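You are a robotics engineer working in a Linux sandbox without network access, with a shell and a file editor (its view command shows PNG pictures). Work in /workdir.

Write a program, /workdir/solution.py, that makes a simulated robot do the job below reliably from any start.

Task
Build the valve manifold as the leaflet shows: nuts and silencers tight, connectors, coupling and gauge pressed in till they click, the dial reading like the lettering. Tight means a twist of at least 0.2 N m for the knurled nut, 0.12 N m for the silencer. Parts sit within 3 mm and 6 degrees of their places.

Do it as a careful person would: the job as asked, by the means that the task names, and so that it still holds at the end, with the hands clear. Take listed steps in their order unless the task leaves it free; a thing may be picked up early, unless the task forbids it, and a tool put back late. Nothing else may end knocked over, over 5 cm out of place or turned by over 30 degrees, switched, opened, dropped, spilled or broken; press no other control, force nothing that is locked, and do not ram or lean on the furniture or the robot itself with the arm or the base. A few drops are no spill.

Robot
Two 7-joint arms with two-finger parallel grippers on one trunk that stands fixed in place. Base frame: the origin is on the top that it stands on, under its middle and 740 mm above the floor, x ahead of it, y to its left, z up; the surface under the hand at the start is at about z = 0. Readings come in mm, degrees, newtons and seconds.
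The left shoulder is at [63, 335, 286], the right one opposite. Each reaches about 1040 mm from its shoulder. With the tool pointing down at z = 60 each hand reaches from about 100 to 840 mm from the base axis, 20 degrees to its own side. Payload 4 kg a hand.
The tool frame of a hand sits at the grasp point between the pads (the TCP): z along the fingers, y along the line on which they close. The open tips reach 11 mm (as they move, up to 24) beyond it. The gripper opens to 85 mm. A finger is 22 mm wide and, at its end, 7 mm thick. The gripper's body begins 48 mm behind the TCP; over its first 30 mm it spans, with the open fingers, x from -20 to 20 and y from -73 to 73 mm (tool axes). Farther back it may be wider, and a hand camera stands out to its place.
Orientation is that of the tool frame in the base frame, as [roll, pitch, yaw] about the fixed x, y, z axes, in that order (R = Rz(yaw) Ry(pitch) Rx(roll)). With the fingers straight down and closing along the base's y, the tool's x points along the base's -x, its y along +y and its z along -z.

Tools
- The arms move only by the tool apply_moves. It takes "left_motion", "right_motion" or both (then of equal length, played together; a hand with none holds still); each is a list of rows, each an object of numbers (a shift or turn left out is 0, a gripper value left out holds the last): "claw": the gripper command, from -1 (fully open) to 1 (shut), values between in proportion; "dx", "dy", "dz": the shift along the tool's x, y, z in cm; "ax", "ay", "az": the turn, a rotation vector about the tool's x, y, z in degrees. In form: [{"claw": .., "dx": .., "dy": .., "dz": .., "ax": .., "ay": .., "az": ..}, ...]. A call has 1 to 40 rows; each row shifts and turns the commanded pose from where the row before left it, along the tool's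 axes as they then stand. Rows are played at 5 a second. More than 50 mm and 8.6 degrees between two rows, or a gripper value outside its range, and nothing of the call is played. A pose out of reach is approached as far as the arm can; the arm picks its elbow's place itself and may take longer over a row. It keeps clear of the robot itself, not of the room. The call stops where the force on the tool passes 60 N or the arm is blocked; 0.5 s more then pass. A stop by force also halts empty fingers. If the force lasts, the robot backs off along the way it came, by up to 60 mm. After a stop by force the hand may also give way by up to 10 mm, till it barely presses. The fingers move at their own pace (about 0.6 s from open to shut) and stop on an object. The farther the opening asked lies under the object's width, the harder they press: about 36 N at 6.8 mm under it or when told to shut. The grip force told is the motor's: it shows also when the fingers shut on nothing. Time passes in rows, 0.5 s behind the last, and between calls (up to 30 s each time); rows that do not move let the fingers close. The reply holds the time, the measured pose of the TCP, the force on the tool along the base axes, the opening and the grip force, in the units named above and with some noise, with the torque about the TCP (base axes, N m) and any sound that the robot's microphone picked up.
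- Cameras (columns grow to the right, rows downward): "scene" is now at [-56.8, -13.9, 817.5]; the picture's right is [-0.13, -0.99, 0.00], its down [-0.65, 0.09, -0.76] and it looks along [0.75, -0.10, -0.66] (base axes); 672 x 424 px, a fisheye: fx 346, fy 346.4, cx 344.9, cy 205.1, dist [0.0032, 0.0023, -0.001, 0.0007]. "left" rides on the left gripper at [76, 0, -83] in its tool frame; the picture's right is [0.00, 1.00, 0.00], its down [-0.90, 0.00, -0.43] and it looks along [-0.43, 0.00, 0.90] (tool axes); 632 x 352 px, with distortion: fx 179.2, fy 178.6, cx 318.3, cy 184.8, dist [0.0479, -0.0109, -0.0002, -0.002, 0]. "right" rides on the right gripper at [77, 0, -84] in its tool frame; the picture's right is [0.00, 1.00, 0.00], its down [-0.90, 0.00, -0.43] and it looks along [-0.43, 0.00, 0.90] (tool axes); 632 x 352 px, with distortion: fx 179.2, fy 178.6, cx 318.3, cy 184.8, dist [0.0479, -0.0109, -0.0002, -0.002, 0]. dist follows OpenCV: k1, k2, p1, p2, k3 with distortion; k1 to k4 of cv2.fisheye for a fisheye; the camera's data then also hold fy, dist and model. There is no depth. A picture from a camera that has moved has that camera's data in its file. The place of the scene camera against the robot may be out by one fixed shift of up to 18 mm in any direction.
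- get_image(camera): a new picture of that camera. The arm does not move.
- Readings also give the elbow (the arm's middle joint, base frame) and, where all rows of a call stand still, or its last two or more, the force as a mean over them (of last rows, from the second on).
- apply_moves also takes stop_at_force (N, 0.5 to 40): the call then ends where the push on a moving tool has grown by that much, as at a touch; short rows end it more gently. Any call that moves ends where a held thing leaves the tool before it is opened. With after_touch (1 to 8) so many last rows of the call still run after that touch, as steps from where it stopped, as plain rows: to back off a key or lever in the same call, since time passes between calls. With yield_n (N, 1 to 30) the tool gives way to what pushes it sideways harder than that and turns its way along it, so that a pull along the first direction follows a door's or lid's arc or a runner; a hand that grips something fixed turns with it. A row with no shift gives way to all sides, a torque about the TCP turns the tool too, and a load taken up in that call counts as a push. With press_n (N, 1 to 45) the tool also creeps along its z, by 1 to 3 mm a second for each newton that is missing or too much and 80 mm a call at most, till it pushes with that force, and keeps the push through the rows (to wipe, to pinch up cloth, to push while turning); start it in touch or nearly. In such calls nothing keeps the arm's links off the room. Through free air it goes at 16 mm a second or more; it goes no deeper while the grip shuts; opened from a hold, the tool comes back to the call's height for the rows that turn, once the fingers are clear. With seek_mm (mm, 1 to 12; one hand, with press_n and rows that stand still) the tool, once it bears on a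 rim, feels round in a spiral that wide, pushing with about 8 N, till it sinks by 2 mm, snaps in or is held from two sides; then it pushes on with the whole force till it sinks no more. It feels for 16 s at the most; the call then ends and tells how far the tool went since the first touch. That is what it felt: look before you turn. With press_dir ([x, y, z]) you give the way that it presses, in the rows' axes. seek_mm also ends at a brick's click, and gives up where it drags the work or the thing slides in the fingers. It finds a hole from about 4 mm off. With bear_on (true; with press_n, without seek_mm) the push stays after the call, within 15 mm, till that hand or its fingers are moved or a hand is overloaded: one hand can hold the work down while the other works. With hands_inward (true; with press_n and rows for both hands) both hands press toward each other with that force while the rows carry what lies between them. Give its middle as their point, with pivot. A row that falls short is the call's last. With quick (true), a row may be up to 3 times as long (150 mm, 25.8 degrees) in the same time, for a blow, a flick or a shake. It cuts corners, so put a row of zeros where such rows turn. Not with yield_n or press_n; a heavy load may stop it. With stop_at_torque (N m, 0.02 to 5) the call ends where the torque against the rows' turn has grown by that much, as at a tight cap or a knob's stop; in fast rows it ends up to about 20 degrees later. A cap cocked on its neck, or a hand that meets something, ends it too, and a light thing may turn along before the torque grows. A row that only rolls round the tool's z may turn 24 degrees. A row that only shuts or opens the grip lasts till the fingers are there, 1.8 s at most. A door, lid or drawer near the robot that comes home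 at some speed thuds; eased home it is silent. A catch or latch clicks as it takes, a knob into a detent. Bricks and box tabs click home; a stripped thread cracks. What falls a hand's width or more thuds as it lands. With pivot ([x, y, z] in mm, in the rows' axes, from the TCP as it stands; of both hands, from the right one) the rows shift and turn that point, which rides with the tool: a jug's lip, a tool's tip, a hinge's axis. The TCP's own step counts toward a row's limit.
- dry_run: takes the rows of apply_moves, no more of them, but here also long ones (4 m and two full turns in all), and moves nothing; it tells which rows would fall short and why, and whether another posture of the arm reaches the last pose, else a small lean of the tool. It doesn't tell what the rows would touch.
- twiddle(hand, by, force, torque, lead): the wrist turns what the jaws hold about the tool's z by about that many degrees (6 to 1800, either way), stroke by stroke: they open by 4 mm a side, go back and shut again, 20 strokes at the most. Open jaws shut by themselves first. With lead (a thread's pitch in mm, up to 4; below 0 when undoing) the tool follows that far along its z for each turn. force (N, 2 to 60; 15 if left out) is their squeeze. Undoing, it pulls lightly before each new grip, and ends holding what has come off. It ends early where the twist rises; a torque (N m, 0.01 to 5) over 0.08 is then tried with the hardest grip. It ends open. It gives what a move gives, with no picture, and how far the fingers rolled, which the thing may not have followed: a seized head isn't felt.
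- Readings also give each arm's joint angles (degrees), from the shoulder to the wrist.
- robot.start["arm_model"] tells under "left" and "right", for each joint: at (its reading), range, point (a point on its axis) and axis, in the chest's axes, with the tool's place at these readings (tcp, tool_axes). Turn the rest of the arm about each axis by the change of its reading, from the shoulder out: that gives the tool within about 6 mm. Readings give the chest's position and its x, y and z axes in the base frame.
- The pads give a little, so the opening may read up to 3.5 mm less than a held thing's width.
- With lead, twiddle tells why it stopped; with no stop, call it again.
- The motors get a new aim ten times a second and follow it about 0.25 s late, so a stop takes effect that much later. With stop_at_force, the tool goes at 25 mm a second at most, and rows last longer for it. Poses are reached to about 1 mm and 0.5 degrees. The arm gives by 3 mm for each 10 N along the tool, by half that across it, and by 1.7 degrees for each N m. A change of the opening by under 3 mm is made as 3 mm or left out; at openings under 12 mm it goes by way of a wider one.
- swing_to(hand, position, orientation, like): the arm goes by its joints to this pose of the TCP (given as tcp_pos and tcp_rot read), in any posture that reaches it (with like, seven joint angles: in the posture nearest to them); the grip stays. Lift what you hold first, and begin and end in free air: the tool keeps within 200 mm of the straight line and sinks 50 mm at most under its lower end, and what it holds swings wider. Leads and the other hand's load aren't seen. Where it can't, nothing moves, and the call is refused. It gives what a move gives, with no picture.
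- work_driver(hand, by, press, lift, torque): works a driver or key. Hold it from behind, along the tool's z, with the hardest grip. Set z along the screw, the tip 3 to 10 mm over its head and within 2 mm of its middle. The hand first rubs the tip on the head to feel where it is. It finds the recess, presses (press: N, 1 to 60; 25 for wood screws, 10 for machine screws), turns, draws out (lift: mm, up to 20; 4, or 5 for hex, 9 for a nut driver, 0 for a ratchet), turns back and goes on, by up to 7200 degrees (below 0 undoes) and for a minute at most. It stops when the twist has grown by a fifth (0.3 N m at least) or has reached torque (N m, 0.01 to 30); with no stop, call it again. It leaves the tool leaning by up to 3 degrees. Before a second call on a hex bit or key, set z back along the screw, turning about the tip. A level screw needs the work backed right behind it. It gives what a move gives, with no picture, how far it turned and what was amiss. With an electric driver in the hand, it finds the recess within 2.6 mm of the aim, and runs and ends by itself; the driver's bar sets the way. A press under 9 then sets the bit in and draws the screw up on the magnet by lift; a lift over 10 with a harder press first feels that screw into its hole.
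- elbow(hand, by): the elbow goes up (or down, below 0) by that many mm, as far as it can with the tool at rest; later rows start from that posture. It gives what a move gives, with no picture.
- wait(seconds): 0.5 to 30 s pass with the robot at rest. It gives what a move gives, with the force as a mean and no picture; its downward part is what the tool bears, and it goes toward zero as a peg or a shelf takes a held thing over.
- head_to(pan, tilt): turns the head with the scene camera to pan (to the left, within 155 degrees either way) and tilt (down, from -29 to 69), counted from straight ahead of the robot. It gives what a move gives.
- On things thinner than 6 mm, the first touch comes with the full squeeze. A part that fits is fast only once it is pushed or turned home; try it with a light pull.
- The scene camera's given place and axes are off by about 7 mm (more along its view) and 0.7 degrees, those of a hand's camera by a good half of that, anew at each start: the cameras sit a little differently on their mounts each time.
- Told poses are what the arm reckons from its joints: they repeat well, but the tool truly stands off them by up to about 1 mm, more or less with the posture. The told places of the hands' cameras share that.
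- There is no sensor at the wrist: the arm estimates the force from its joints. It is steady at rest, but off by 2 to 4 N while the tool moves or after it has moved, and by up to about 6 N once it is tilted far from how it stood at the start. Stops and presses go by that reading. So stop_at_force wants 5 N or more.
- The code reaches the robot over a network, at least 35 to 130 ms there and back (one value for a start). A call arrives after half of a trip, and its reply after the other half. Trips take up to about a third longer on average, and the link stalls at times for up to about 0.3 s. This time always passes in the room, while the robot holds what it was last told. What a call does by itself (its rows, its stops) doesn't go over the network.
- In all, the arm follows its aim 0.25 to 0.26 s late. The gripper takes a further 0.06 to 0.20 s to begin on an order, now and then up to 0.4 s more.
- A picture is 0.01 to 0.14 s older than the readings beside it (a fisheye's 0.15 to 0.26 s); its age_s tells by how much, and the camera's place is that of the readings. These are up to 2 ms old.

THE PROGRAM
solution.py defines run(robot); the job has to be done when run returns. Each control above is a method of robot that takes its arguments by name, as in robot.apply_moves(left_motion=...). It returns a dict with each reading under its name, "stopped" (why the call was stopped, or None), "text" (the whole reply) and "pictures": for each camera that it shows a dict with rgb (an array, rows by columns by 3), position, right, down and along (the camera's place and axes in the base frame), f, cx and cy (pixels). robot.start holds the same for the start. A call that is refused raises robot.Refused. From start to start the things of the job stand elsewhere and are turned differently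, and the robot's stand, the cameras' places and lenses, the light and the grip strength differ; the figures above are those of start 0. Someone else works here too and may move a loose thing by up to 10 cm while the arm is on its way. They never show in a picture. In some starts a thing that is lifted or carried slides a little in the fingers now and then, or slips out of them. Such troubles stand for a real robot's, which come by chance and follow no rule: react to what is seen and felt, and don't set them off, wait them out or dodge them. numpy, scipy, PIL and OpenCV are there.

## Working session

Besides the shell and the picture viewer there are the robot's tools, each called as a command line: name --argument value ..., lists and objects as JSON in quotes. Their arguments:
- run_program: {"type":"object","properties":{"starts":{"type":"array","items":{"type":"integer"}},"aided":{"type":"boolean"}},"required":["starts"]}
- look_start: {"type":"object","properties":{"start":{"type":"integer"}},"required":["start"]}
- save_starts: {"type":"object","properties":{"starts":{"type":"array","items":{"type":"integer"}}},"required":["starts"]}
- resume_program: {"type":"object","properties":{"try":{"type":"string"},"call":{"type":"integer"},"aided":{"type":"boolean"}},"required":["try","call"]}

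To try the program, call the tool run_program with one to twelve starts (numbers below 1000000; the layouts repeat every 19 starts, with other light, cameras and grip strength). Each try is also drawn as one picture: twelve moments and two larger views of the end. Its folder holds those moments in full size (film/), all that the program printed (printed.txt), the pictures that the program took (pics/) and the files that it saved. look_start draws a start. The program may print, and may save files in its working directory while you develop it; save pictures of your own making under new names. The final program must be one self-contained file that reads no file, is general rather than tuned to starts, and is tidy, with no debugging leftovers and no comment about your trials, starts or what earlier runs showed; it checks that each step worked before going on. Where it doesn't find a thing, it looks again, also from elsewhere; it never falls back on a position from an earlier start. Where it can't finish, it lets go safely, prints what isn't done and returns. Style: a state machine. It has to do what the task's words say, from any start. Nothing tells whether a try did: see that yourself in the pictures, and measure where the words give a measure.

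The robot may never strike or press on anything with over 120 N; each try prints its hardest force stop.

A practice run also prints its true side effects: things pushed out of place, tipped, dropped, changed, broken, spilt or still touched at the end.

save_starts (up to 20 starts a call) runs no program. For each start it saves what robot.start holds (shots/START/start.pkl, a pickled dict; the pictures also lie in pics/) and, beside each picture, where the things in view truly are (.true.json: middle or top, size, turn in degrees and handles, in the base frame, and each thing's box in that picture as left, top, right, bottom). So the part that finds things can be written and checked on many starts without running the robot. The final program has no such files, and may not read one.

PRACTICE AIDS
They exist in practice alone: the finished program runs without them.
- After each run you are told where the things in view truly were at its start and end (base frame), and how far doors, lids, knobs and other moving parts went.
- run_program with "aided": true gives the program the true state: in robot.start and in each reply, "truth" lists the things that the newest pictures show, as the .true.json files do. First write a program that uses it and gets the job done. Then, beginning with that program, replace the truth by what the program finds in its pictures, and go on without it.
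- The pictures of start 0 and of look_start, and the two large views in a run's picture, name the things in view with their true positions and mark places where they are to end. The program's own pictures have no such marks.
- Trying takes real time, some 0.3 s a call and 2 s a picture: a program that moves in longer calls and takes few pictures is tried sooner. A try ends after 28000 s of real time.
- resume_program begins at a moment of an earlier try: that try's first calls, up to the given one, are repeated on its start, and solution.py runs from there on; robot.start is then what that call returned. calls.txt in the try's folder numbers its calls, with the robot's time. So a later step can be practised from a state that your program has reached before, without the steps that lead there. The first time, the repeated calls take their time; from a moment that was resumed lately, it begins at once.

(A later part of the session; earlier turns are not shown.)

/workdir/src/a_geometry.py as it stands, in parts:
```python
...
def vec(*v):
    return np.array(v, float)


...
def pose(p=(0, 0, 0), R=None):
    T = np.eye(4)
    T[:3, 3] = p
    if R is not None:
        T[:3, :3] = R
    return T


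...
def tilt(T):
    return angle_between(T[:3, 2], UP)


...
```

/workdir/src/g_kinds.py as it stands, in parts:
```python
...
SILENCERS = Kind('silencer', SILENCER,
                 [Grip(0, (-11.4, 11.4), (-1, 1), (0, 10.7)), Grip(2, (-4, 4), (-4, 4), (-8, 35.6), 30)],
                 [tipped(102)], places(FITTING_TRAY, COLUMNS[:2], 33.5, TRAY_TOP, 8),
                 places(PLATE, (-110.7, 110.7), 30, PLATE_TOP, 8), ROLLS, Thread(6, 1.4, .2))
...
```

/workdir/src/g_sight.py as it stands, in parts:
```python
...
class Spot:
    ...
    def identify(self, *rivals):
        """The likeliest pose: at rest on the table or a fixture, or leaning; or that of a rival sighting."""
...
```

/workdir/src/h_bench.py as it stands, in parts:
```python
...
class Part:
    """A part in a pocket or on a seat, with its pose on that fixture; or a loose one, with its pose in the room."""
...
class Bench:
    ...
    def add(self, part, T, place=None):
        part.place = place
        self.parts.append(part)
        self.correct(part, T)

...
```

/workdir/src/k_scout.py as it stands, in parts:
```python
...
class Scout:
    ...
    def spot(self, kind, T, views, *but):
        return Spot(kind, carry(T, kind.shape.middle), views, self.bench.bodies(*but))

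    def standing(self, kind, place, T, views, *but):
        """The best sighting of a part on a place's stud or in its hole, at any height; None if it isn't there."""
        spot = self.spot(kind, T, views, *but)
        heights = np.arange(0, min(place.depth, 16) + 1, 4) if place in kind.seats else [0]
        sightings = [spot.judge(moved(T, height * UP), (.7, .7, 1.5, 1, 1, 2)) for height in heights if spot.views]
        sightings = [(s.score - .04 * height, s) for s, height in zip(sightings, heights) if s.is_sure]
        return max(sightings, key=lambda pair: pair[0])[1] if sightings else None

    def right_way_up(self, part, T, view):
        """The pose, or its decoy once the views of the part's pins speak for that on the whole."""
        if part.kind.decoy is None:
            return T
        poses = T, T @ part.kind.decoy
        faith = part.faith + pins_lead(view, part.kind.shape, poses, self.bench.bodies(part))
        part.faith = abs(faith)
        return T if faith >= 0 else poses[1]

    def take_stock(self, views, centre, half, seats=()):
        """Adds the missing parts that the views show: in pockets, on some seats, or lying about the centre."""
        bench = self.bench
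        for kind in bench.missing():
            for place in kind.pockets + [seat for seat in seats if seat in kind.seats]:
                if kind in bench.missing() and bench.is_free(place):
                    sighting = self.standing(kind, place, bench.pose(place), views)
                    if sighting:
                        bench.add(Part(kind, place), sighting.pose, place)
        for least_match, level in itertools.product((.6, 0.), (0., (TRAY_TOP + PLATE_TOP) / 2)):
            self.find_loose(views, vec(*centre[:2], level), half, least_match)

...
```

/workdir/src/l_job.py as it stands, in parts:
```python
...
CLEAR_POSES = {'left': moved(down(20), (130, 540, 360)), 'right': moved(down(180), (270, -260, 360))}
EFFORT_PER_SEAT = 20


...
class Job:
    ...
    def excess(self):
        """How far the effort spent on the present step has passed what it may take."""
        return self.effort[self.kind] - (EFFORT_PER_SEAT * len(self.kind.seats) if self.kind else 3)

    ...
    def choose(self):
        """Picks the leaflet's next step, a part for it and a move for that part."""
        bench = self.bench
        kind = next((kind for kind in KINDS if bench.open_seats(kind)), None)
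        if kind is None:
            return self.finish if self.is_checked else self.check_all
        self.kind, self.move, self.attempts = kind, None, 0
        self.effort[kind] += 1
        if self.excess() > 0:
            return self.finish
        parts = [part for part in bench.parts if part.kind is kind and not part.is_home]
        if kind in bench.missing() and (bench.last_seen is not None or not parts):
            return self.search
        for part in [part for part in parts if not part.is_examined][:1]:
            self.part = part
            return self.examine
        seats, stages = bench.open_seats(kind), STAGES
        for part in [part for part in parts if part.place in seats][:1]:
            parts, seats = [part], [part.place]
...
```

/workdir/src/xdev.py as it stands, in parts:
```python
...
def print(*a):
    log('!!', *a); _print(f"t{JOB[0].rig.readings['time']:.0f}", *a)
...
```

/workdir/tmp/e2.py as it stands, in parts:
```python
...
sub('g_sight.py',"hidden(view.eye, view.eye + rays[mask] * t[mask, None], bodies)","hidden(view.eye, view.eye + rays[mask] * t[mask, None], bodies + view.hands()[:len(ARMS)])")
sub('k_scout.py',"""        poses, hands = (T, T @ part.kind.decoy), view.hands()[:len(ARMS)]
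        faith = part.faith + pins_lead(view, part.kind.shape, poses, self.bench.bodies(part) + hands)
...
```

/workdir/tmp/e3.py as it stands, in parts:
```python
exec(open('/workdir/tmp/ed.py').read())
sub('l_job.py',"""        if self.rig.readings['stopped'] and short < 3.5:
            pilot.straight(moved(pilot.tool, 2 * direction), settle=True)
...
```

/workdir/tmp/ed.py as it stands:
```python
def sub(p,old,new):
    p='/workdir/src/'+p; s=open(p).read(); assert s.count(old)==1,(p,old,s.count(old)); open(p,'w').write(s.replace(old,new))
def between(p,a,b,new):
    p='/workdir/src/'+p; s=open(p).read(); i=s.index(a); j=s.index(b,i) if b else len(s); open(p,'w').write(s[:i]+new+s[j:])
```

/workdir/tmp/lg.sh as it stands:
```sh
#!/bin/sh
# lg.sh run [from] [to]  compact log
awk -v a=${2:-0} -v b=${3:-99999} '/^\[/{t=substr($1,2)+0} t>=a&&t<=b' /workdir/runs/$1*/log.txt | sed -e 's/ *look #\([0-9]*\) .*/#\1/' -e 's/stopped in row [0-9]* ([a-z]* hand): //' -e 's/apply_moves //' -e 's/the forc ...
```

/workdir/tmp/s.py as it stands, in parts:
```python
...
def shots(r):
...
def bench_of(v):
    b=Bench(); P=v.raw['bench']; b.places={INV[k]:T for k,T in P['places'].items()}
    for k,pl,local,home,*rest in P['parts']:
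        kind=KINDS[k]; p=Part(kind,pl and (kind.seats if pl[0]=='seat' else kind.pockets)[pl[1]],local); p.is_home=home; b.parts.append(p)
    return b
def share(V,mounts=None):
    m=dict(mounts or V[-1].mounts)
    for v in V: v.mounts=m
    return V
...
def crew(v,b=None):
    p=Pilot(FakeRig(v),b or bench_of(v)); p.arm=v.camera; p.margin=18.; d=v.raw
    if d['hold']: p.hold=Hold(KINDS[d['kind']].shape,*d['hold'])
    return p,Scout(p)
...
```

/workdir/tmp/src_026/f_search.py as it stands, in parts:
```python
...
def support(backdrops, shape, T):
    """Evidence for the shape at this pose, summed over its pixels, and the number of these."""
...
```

View /workdir/tmp/m.png

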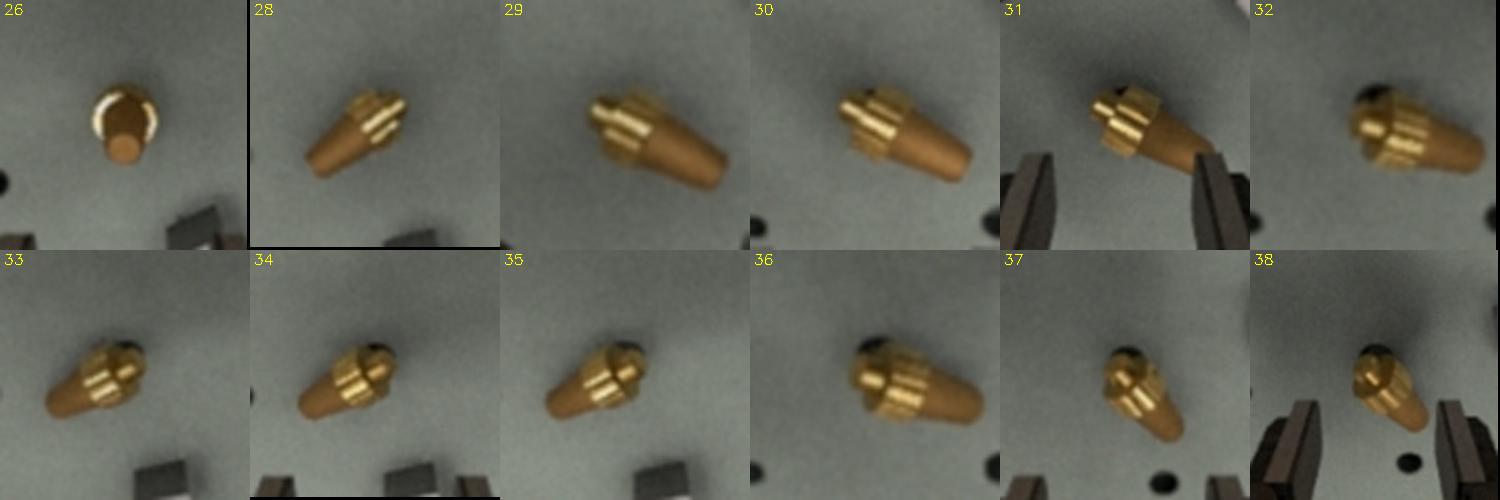

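```bash
cd /workdir && cat > tmp/n7.py <<'EOF'
exec(open('/workdir/tmp/s.py').read())
import time
def test(run,idx,ib,true_in):
    S=shots(run); V=share([S[i] for i in idx],S[ib].mounts); b=bench_of(S[ib]); p,sc=crew(V[-1],b)
    for part in list(b.parts):
        k=part.kind
        if part.place in k.pockets and part.place.depth and (true_in or k is SILENCERS):
            T=b.pose(part.place)
            s=sc.standing(k,part.place,T,V,part)
            if not s: print(run,k.name,'not standing'); continue
            t=time.time(); sp=sc.spot(k,T,V,part); r=sp.identify()
            sup=lambda x: support(sp.backdrops,k.shape,x.pose)[0]/sp.size
            print(run,idx,k.name,f'stand c{s.colour:.1f} m{s.match:.2f} M{s.merit:.2f} S{sup(s):.2f} | rival c{r.colour:.1f} m{r.match:.2f} M{r.merit:.2f} S{sup(r):.2f} tilt{tilt(r.pose):.0f} | dM{r.merit-s.merit:.2f} dscore{r.score-s.score:.2f} t{time.time()-t:.0f}')
test('029_start203',[28,29],30,False); test('029_start203',[32,33],34,False); test('029_start203',[35,36],37,False)
for run in ('028_start115','028_start116','028_start118','028_start98','029_start200'):
    S=shots(run); n=next(i for i in range(len(S)) if S[i].tag not in ('survey','inspect'))
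    test(run,[i for i in range(3,n) if S[i].camera==S[n-1].camera],n,True)
EOF
python tmp/n7.py
```

```text
029_start203 [28, 29] silencer stand c2.3 m0.59 M1.07 S1.44 | rival c2.5 m0.70 M3.16 S2.47 tilt102 | dM2.10 dscore0.77 t1
029_start203 [32, 33] silencer stand c0.4 m0.52 M-0.21 S0.27 | rival c2.3 m0.91 M3.16 S2.25 tilt102 | dM3.37 dscore3.96 t1
029_start203 [35, 36] silencer stand c0.3 m0.51 M-0.25 S0.26 | rival c2.4 m0.90 M3.16 S2.27 tilt102 | dM3.42 dscore3.98 t1
028_start115 [3, 4, 5, 6, 7, 8, 9, 10, 11] connector stand c1.2 m0.90 M0.84 S1.05 | rival c1.1 m0.76 M1.12 S1.04 tilt4 | dM0.28 dscore-0.73 t3
028_start115 [3, 4, 5, 6, 7, 8, 9, 10, 11] connector stand c1.2 m0.90 M0.81 S1.01 | rival c1.2 m0.67 M1.20 S1.05 tilt3 | dM0.39 dscore-1.08 t3
028_start115 [3, 4, 5, 6, 7, 8, 9, 10, 11] connector stand c1.4 m0.91 M1.03 S1.22 | rival c1.0 m0.48 M1.43 S0.95 tilt0 | dM0.40 dscore-2.52 t3
028_start116 [3, 4, 5, 6, 7, 8, 9, 10, 11] connector stand c1.0 m0.80 M0.57 S0.88 | rival c0.8 m0.41 M0.97 S0.77 tilt3 | dM0.40 dscore-2.12 t3
028_start116 [3, 4, 5, 6, 7, 8, 9, 10, 11] connector stand c0.9 m0.89 M0.68 S0.83 | rival c0.8 m0.44 M0.87 S0.74 tilt12 | dM0.18 dscore-2.35 t3
028_start116 [3, 4, 5, 6, 7, 8, 9, 10, 11] gauge stand c2.3 m0.79 M1.85 S2.47 | rival c1.3 m0.51 M2.06 S1.56 tilt25 | dM0.22 dscore-2.35 t2
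028_start118 [3, 4, 5, 6, 7, 8, 9, 10, 11] silencer stand c2.1 m0.85 M1.68 S1.66 | rival c2.0 m0.77 M2.07 S1.54 tilt3 | dM0.39 dscore-0.55 t2
028_start118 [3, 4, 5, 6, 7, 8, 9, 10, 11] connector stand c1.1 m0.88 M0.86 S1.01 | rival c1.1 m0.71 M0.99 S0.98 tilt6 | dM0.13 dscore-0.90 t3
028_start118 [3, 4, 5, 6, 7, 8, 9, 10, 11] connector stand c1.4 m0.91 M1.03 S1.26 | rival c1.5 m0.86 M1.21 S1.30 tilt2 | dM0.18 dscore-0.21 t3
028_start118 [3, 4, 5, 6, 7, 8, 9, 10, 11] gauge stand c2.4 m0.82 M2.04 S2.59 | rival c1.3 m0.48 M2.05 S1.57 tilt0 | dM0.01 dscore-2.76 t2
028_start98 [3, 4, 5, 6, 7, 8, 9, 10, 11] silencer stand c1.8 m0.77 M1.25 S1.32 | rival c1.4 m0.65 M1.78 S1.14 tilt0 | dM0.54 dscore-0.93 t2
028_start98 [3, 4, 5, 6, 7, 8, 9, 10, 11] connector stand c1.4 m0.89 M1.03 S1.27 | rival c1.4 m0.66 M1.34 S1.26 tilt11 | dM0.31 dscore-1.19 t3
028_start98 [3, 4, 5, 6, 7, 8, 9, 10, 11] connector stand c1.5 m0.88 M1.12 S1.34 | rival c1.6 m0.68 M1.35 S1.39 tilt6 | dM0.23 dscore-0.95 t3
028_start98 [3, 4, 5, 6, 7, 8, 9, 10, 11] coupling stand c1.1 m0.89 M0.24 S0.74 | rival c-0.5 m0.41 M0.05 S-0.36 tilt0 | dM-0.19 dscore-3.96 t1
029_start200 [3, 4, 5, 6, 7, 8, 9, 10, 11] silencer stand c2.1 m0.69 M1.33 S1.45 | rival c1.7 m0.66 M1.90 S1.25 tilt0 | dM0.57 dscore-0.54 t2
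029_start200 [3, 4, 5, 6, 7, 8, 9, 10, 11] connector stand c1.3 m0.87 M0.97 S1.15 | rival c0.9 m0.50 M1.14 S0.80 tilt23 | dM0.18 dscore-2.24 t3
029_start200 [3, 4, 5, 6, 7, 8, 9, 10, 11] coupling stand c1.0 m0.91 M0.20 S0.71 | rival c0.2 m0.62 M0.47 S0.15 tilt5 | dM0.26 dscore-2.27 t1
```

```bash
cd /workdir && cat > tmp/e1.py <<'EOF'
exec(open('/workdir/tmp/ed.py').read())
sub('l_job.py', "EFFORT_PER_SEAT = 20\n", "EFFORT_PER_SEAT, SECONDS_ALLOWED = 50, 10000\n")
sub('l_job.py', "        if self.excess() > 0:\n            return self.finish\n        parts =", "        if self.excess() > 0 or self.rig.readings['time'] > SECONDS_ALLOWED:\n            return self.finish\n        parts =")
sub('k_scout.py', """                    if sighting:
                        bench.add(Part(kind, place), sighting.pose, place)
""", """                    if sighting and not self.is_upset(kind, sighting, views):
                        bench.add(Part(kind, place), sighting.pose, place)
""")
sub('k_scout.py', """    def right_way_up(self""", """    def is_upset(self, kind, sighting, views):
        \"\"\"Whether a part that seems to stand in a place really lies over it.\"\"\"
        rival = self.spot(kind, sighting.pose, views).identify() if sighting.match < .75 else sighting
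        return rival.score > sighting.score and rival.merit > sighting.merit + 1.2

    def right_way_up(self""")
EOF
python tmp/e1.py && ./build.sh && cat > tmp/n8.py <<'EOF'
exec(open('/workdir/tmp/s.py').read())
S=shots('029_start203')
for idx,ib in (([28,29],30),([32,33],34),([35,36],37)):
    V=share([S[i] for i in idx],S[ib].mounts); b=bench_of(S[ib]); p,sc=crew(V[-1],b)
    part=[q for q in b.parts if q.kind is SILENCERS and q.place][0]; b.parts.remove(part); n=len(b.parts)
    sc.take_stock(V,vec(252,29,40),36)
    print([(q.kind.name,bool(q.place),b.pose(q)[:3,3].round(),round(tilt(b.pose(q)))) for q in b.parts[n:]])
EOF
python tmp/n8.py
```

```text
2813 solution.py
[('silencer', False, array([252.,  25.,  35.]), 102)]
[('silencer', False, array([254.,  30.,  35.]), 103)]
[('silencer', False, array([254.,  30.,  35.]), 103)]
```

run_program --starts '[120,102,103,104]'

```text
start 120: the program ran to its end; ended at 2175 s after 1052 calls; force stops 0; side effects: none; picture: runs/030_start120/film.png
truly, at the start (base frame, mm): valve manifold middle [480.0, 303.0, 49.0], turned 93.0 degrees; seal plate middle [619.0, 602.0, 31.0], turned -129.0 degrees; valve body middle [678.0, 555.0, 37.0], turned -129.0 degrees; solenoid coil middle [754.0, 494.0, 38.0], turned -129.0 degrees; seal plate middle [581.0, 554.0, 31.0], turned -129.0 degrees; valve body middle [640.0, 508.0, 37.0], turned -129.0 degrees; solenoid coil middle [716.0, 447.0, 38.0], turned -129.0 degrees; seal plate middle [543.0, 507.0, 31.0], turned -129.0 degrees; valve body middle [602.0, 460.0, 37.0], turned -129.0 degrees; solenoid coil middle [678.0, 399.0, 38.0], turned -129.0 degrees; knurled nut middle [200.0, 169.0, 29.0], turned 135.0 degrees; coil connector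 middle [247.0, 122.0, 31.0], turned -135.0 degrees; knurled nut middle [157.0, 126.0, 29.0], turned 135.0 degrees; coil connector middle [385.0, 47.0, 12.0], turned 164.0 degrees; knurled nut middle [114.0, 83.0, 29.0], turned 135.0 degrees; coil connector middle [128.0, -25.0, 19.0], turned 108.0 degrees
truly, at the end (base frame, mm): valve manifold middle [476.0, 302.0, 49.0], turned 93.0 degrees; seal plate middle [454.0, 301.0, 30.0], turned 93.0 degrees; valve body middle [457.0, 359.0, 46.0], turned 92.0 degrees; solenoid coil middle [466.0, 359.0, 70.0], turned 92.0 degrees; seal plate middle [451.0, 358.0, 30.0], turned 93.0 degrees; valve body middle [462.0, 244.0, 46.0], turned 94.0 degrees; solenoid coil middle [469.0, 302.0, 70.0], turned 93.0 degrees; valve body middle [460.0, 302.0, 46.0], turned 93.0 degrees; solenoid coil middle [472.0, 244.0, 70.0], turned 93.0 degrees; knurled nut middle [451.0, 359.0, 92.0], turned 86.0 degrees; coil connector middle [500.0, 246.0, 76.0], turned 93.0 degrees; knurled nut middle [454.0, 301.0, 92.0], turned 100.0 degrees; coil connector middle [497.0, 303.0, 76.0], turned 93.0 degrees; knurled nut middle [457.0, 243.0, 92.0], turned 112.0 degrees; coil connector middle [494.0, 361.0, 76.0], turned 92.0 degrees; silencer middle [441.0, 412.0, 42.0], turned 140.0 degrees

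start 102: the program ran to its end; ended at 1994 s after 1006 calls; force stops 0; side effects: none; picture: runs/030_start102/film.png
truly, at the start (base frame, mm): valve manifold middle [167.0, 17.0, 49.0], turned -72.0 degrees; seal plate middle [168.0, 404.0, 31.0], turned -86.0 degrees; valve body middle [243.0, 409.0, 37.0], turned -86.0 degrees; solenoid coil middle [340.0, 416.0, 38.0], turned -86.0 degrees; seal plate middle [172.0, 343.0, 31.0], turned -86.0 degrees; valve body middle [247.0, 348.0, 37.0], turned -86.0 degrees; solenoid coil middle [345.0, 355.0, 38.0], turned -86.0 degrees; seal plate middle [177.0, 282.0, 31.0], turned -86.0 degrees; valve body middle [251.0, 287.0, 37.0], turned -86.0 degrees; solenoid coil middle [349.0, 294.0, 38.0], turned -86.0 degrees; knurled nut middle [172.0, -189.0, 29.0], turned 180.0 degrees; coil connector middle [238.0, -189.0, 31.0], turned -90.0 degrees; knurled nut middle [172.0, -250.0, 29.0], turned 180.0 degrees; coil connector middle [447.0, -261.0, 12.0], turned -87.0 degrees; knurled nut middle [172.0, -311.0, 29.0], turned 180.0 degrees; coil connector middle [238.0, -311.0, 31.0], turned -90.0 degrees
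truly, at the end (base frame, mm): valve manifold middle [167.0, 18.0, 49.0], turned -71.0 degrees; solenoid coil middle [156.0, 75.0, 70.0], turned -72.0 degrees; solenoid coil middle [192.0, -34.0, 70.0], turned -72.0 degrees; solenoid coil middle [174.0, 20.0, 70.0], turned -72.0 degrees; knurled nut middle [169.0, 80.0, 92.0], turned 162.0 degrees; coil connector middle [166.0, -44.0, 76.0], turned -72.0 degrees; knurled nut middle [206.0, -30.0, 92.0], turned -35.0 degrees; coil connector middle [129.0, 66.0, 76.0], turned -72.0 degrees; knurled nut middle [188.0, 25.0, 92.0], turned 117.0 degrees; coil connector middle [147.0, 10.0, 76.0], turned -72.0 degrees; silencer middle [160.0, 132.0, 42.0], turned -28.0 degrees; silencer middle [231.0, -78.0, 42.0], turned -98.0 degrees; air coupling middle [171.0, -91.0, 34.0], turned -72.0 degrees; pressure gauge middle [105.0, 108.0, 34.0], turned -71.0 degrees; orange t-shirt middle [153.0, -741.0, 32.0], its own corners (two of the hem, then the upper outer ends) [[74.0, -745.0, 1.0], [146.0, -737.0, 1.0], [202.0, -839.0, 1.0], [98.0, -664.0, 1.0]], the middle of its top edge [237.0, -763.0, 5.0], 20% lying open

start 103: the program ran to its end; ended at 1940 s after 996 calls; force stops 0; side effects: none; picture: runs/030_start103/film.png
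truly, at the start (base frame, mm): valve manifold middle [409.0, 258.0, 49.0], turned -136.0 degrees; seal plate middle [575.0, 544.0, 31.0], turned -127.0 degrees; valve body middle [635.0, 500.0, 37.0], turned -127.0 degrees; solenoid coil middle [713.0, 441.0, 38.0], turned -127.0 degrees; seal plate middle [538.0, 496.0, 31.0], turned -127.0 degrees; valve body middle [598.0, 451.0, 37.0], turned -127.0 degrees; solenoid coil middle [677.0, 392.0, 38.0], turned -127.0 degrees; seal plate middle [502.0, 447.0, 31.0], turned -127.0 degrees; valve body middle [562.0, 402.0, 37.0], turned -127.0 degrees; solenoid coil middle [640.0, 343.0, 38.0], turned -127.0 degrees; knurled nut middle [200.0, 169.0, 29.0], turned 135.0 degrees; coil connector middle [247.0, 122.0, 31.0], turned -135.0 degrees; knurled nut middle [157.0, 126.0, 29.0], turned 135.0 degrees; coil connector middle [108.0, 145.0, 12.0], turned 43.0 degrees; knurled nut middle [114.0, 83.0, 29.0], turned 135.0 degrees; coil connector middle [161.0, 36.0, 31.0], turned -135.0 degrees
truly, at the end (base frame, mm): valve manifold middle [409.0, 258.0, 49.0], turned -136.0 degrees; seal plate middle [382.0, 202.0, 30.0], turned -137.0 degrees; valve body middle [463.0, 285.0, 46.0], turned -137.0 degrees; solenoid coil middle [456.0, 292.0, 70.0], turned -137.0 degrees; seal plate middle [425.0, 242.0, 30.0], turned -137.0 degrees; valve body middle [421.0, 245.0, 46.0], turned -137.0 degrees; solenoid coil middle [414.0, 252.0, 70.0], turned -137.0 degrees; valve body middle [379.0, 206.0, 46.0], turned -137.0 degrees; solenoid coil middle [373.0, 213.0, 70.0], turned -136.0 degrees; knurled nut middle [382.0, 202.0, 92.0], turned 89.0 degrees; coil connector middle [354.0, 233.0, 76.0], turned -136.0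 degrees; knurled nut middle [424.0, 242.0, 92.0], turned 69.0 degrees; coil connector middle [437.0, 312.0, 76.0], turned -137.0 degrees; knurled nut middle [466.0, 282.0, 92.0], turned -78.0 degrees; coil connector middle [395.0, 273.0, 76.0], turned -137.0 degrees; silencer middle [510.0, 312.0, 42.0], turned -53.0 degrees

start 104: the program ran to its end; ended at 1883 s after 989 calls; force stops 0; side effects: none; picture: runs/030_start104/film.png
truly, at the start (base frame, mm): valve manifold middle [247.0, -198.0, 49.0], turned -51.0 degrees; seal plate middle [235.0, 203.0, 31.0], turned -108.0 degrees; valve body middle [307.0, 181.0, 37.0], turned -108.0 degrees; solenoid coil middle [400.0, 151.0, 38.0], turned -108.0 degrees; seal plate middle [217.0, 145.0, 31.0], turned -108.0 degrees; valve body middle [289.0, 123.0, 37.0], turned -108.0 degrees; solenoid coil middle [382.0, 93.0, 38.0], turned -108.0 degrees; seal plate middle [199.0, 87.0, 31.0], turned -108.0 degrees; valve body middle [270.0, 64.0, 37.0], turned -108.0 degrees; solenoid coil middle [364.0, 35.0, 38.0], turned -108.0 degrees; knurled nut middle [222.0, -439.0, 29.0], turned -180.0 degrees; coil connector middle [288.0, -439.0, 31.0], turned -90.0 degrees; knurled nut middle [222.0, -500.0, 29.0], turned -180.0 degrees; coil connector middle [288.0, -500.0, 31.0], turned -90.0 degrees; knurled nut middle [222.0, -561.0, 29.0], turned -180.0 degrees; coil connector middle [288.0, -561.0, 31.0], turned -90.0 degrees
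truly, at the end (base frame, mm): valve manifold middle [247.0, -198.0, 49.0], turned -51.0 degrees; seal plate middle [301.0, -229.0, 30.0], turned -51.0 degrees; valve body middle [261.0, -187.0, 46.0], turned -51.0 degrees; solenoid coil middle [253.0, -193.0, 70.0], turned -51.0 degrees; seal plate middle [264.0, -184.0, 30.0], turned -51.0 degrees; valve body middle [224.0, -142.0, 46.0], turned -51.0 degrees; solenoid coil middle [217.0, -148.0, 70.0], turned -51.0 degrees; valve body middle [297.0, -232.0, 46.0], turned -51.0 degrees; solenoid coil middle [289.0, -238.0, 70.0], turned -51.0 degrees; knurled nut middle [228.0, -139.0, 92.0], turned 121.0 degrees; coil connector middle [231.0, -211.0, 76.0], turned -51.0 degrees; knurled nut middle [265.0, -184.0, 92.0], turned -135.0 degrees; coil connector middle [195.0, -165.0, 76.0], turned -51.0 degrees; knurled nut middle [301.0, -229.0, 92.0], turned 171.0 degrees; coil connector middle [267.0, -255.0, 76.0], turned -51.0 degrees; silencer middle [201.0, -92.0, 42.0], turned 106.0 degrees
```

```bash
cd /workdir && cat tmp/end.py && python tmp/end.py 030
```

```text
exec(open('/workdir/tmp/s.py').read())
ims=[];lab=[]
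for run in sorted(glob.glob(f'/workdir/runs/{sys.argv[1]}*')):
    name=os.path.basename(run); S=shots(name); I=[i for i in range(len(S)) if S[i].tag=='check_all'][:2] or [len(S)-2,len(S)-1]
    for i in I:
        v=S[i]; P=bench_of(v).places[PLATE]; px=v.project(carry(P,np.array([(x,y,z) for x in(-135,135) for y in(-60,60) for z in(0,100)])))
        a=np.clip(px.min(0),0,[v.columns-20,v.rows-20]).astype(int); b=np.clip(px.max(0),20,[v.columns,v.rows]).astype(int)
        ims.append(overlay(v,[],320,(a[0],a[1],b[0],b[1]),dots=False,gain=1.25)); lab.append(name[4:])
    L=open(run+'/log.txt').read().splitlines()
    print(name,'END',L[-1][4:],'snaps',sum('heard:snap' in l for l in L),'tight',sum('rose to the torque' in l for l in L),'dial',[l.split()[-1] for l in L if 'needle' in l][-2:],'setbacks',sum('Setback' in l for l in L),'backoff',sum('] back_off' in l for l in L),'rethink',sum('] rethink' in l for l in L),'search',sum('] search' in l for l in L),'flip',sum('FLIP' in l for l in L),'thud',sum('thud' in l for l in L))
tile(ims,4,labels=lab)
030_start102 END 1993.9 snaps 5 tight 5 dial ['0.0', '0.0'] setbacks 0 backoff 0 rethink 1 search 1 flip 0 thud 0
030_start103 END 1939.5 snaps 5 tight 5 dial ['0.0', '-1.0'] setbacks 0 backoff 1 rethink 3 search 0 flip 0 thud 0
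030_start104 END 1883.2 snaps 5 tight 5 dial ['0.0', '1.0'] setbacks 0 backoff 1 rethink 1 search 0 flip 0 thud 0
030_start120 END 2174.9 snaps 5 tight 5 dial ['0.0', '0.0'] setbacks 0 backoff 2 rethink 5 search 0 flip 2 thud 0
```

View /workdir/tmp/m.png

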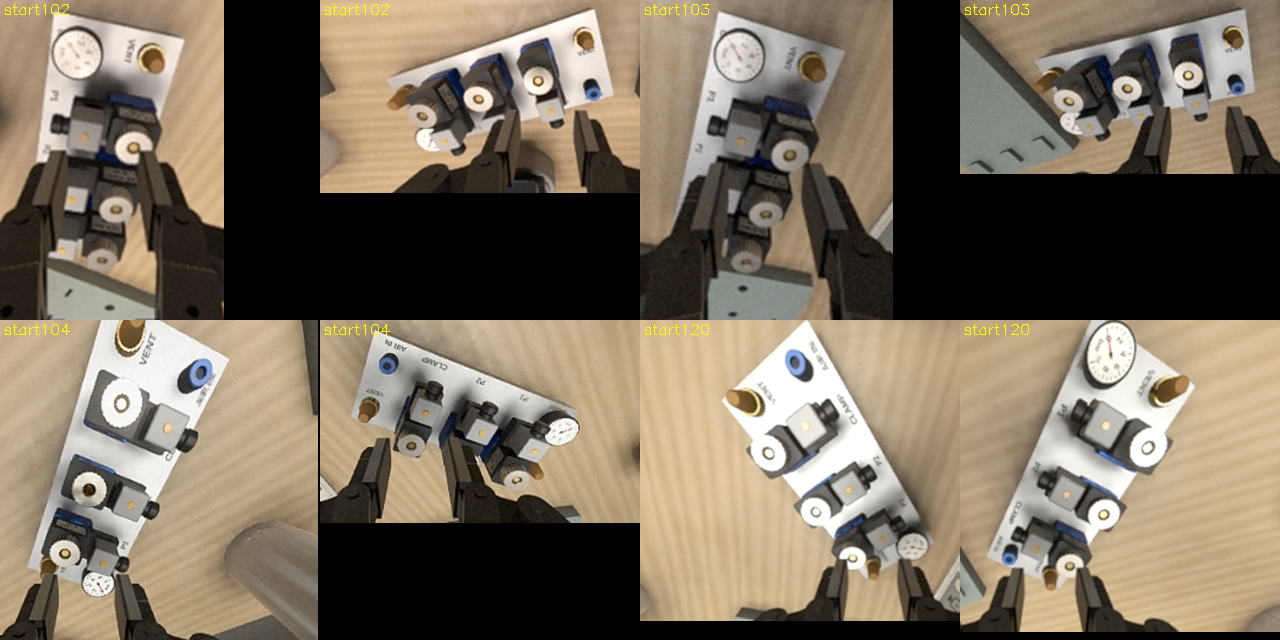

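```bash
cd /workdir && for r in 030_start120 030_start103 030_start104 030_start102; do echo == $r; W=300 tmp/lg.sh $r | grep -B3 -A1 -E 'back_off|FLIP|search' | cut -c1-300; done
```

```text
== 030_start120
[624s verify| standing valve body c1.8 m0.88 [0.1 -0.2 -1. 0. 0.5 -0.2]| -> HOME
[624s choose| PLAN left c26 w52 seat | lean0^ sl0 op14 at[681. 552. 22.] | lean0v sl0 op14 at[454. 302. 32.] cpu5
[624s approach|#43| part c1.7 m0.95 [-0.1 -0.2 0 0 0 0.1]| faith308|#44| part c-1.4 m0.42 [-0.3 -0.1 0 0 0 0.1]| part c-1.6 m0.23 [0.9 -0.3 0. 0. 0 -0.8]| part c-1.9 m0.25 [-1.3 -0.1 0 0 0. 0.4]| part c-1.6 m0.22 [-0.3 -0.7 0. 0 0 0. ]| part c-1.7 m0.28 [-0.2 -0.5 0. 0 0. 0.6]
[641s examine|#45|#46| identify valve body c1.8 m0.68 M2.41 p[618. 531.7 38.1] yaw-114.3 tilt90.0| add valve body p[618. 531.7 38.1] yaw-114.3 tilt90.0 loose| faith7 FLIP| faith9 FLIP
[652s choose| PLAN left c28 w52 seat | lean0^ sl0 op14 at[605. 457. 22.] | lean0v sl0 op14 at[454. 302. 32.] cpu2
--
[735s grasp| feel short0.2 miss[-0.1 0.2] | grip 51.9
[746s carry|#55| hold [0.3 1. 0 -0.2 1.4 0.1] | faith67
[754s insert|#56| hold [0.1 0. 0 -0.1 0.4 0.1] | faith100| c344 z64.6 w51.9 stop:force | feel short7.4 miss[-0.1 -0.6] h5.2| c345 {'press_n': 10.0, 'seek_mm': 4} z64.5 w51.9 stop:it sank and bears again, or is held from | pressed h5.1 off[-1. -0.2]
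[770s back_off
[777s rethink
--
[1527s carry|#102| hold [0.3 0.3 0 -0.3 0.6 0 ] | faith597
[1537s insert|#103| hold [0.2 0.8 0.1 -0.3 0. 0. ] | faith724| refit plate m0.79 d[0.3 -0.1 0. ]| c695 z97.9 w24.0 stop:force | feel short8.8 miss[-0.7 -0.3] h6.4
[1543s press| c696 {'press_n': 28.0, 'seek_mm': 4} z96.1 w24.0 | pressed h4.6 off[-0.9 0.4]
[1560s back_off
[1564s rethink
== 030_start103
[1871s carry|#149| hold [-0.2 0.9 -0.1 0.4 0.2 0. ] 
[1874s insert|#150| hold [-0.4 -0.2 -0.1 0.1 -0.1 0. ] | refit plate m0.76 d[0.1 -0.1 0 ]| c968 z63.0 w18.9 stop:force | feel short10.2 miss[-0.8 -0.1] h8.0
[1880s press| c969 {'press_n': 28.0, 'seek_mm': 4} z59.1 w18.9 stop:it sank and bears again, or is held from | pressed h4.1 off[-1.1 1.9]
[1889s back_off
[1893s rethink
== 030_start104
[1820s carry|#146| hold [0 -0.1 0 0.1 0.6 0 ] 
[1824s insert|#147| hold [0.2 -0.2 0. -0.1 0.1 0 ] | c961 z60.1 w18.9 stop:force | feel short7.8 miss[0 -0.9] h5.8
[1830s press| c962 {'press_n': 28.0, 'seek_mm': 4} z58.7 w18.9 stop:it sank and bears again, or is held fro | pressed h4.4 off[1. -1.9]
[1836s back_off
[1841s rethink
== 030_start102
[1716s release| add connector p[135.1 67.5 66.2] yaw-71.5 tilt0.0 placed|#131
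[1720s verify| standing connector c-0.1 m0.92 [-0.1 -0.2 0.5 0.1 0. -0.1]| -> HOME
[1720s examine|#132|#133
[1732s search|#134|#135| identify gauge c1.1 m0.89 M2.01 p[375.5 -413.9 25.5] yaw179.9 tilt180.0| add gauge p[375.5 -413.9 25.5] yaw179.9 tilt180.0 loose
[1747s examine|#136|#137| identify gauge c1.3 m0.92 M2.21 p[375.4 -413.4 25.5] yaw179.8 tilt180.0| add gauge p[375.4 -413.4 25.5] yaw179.8 tilt180.0 loose
```

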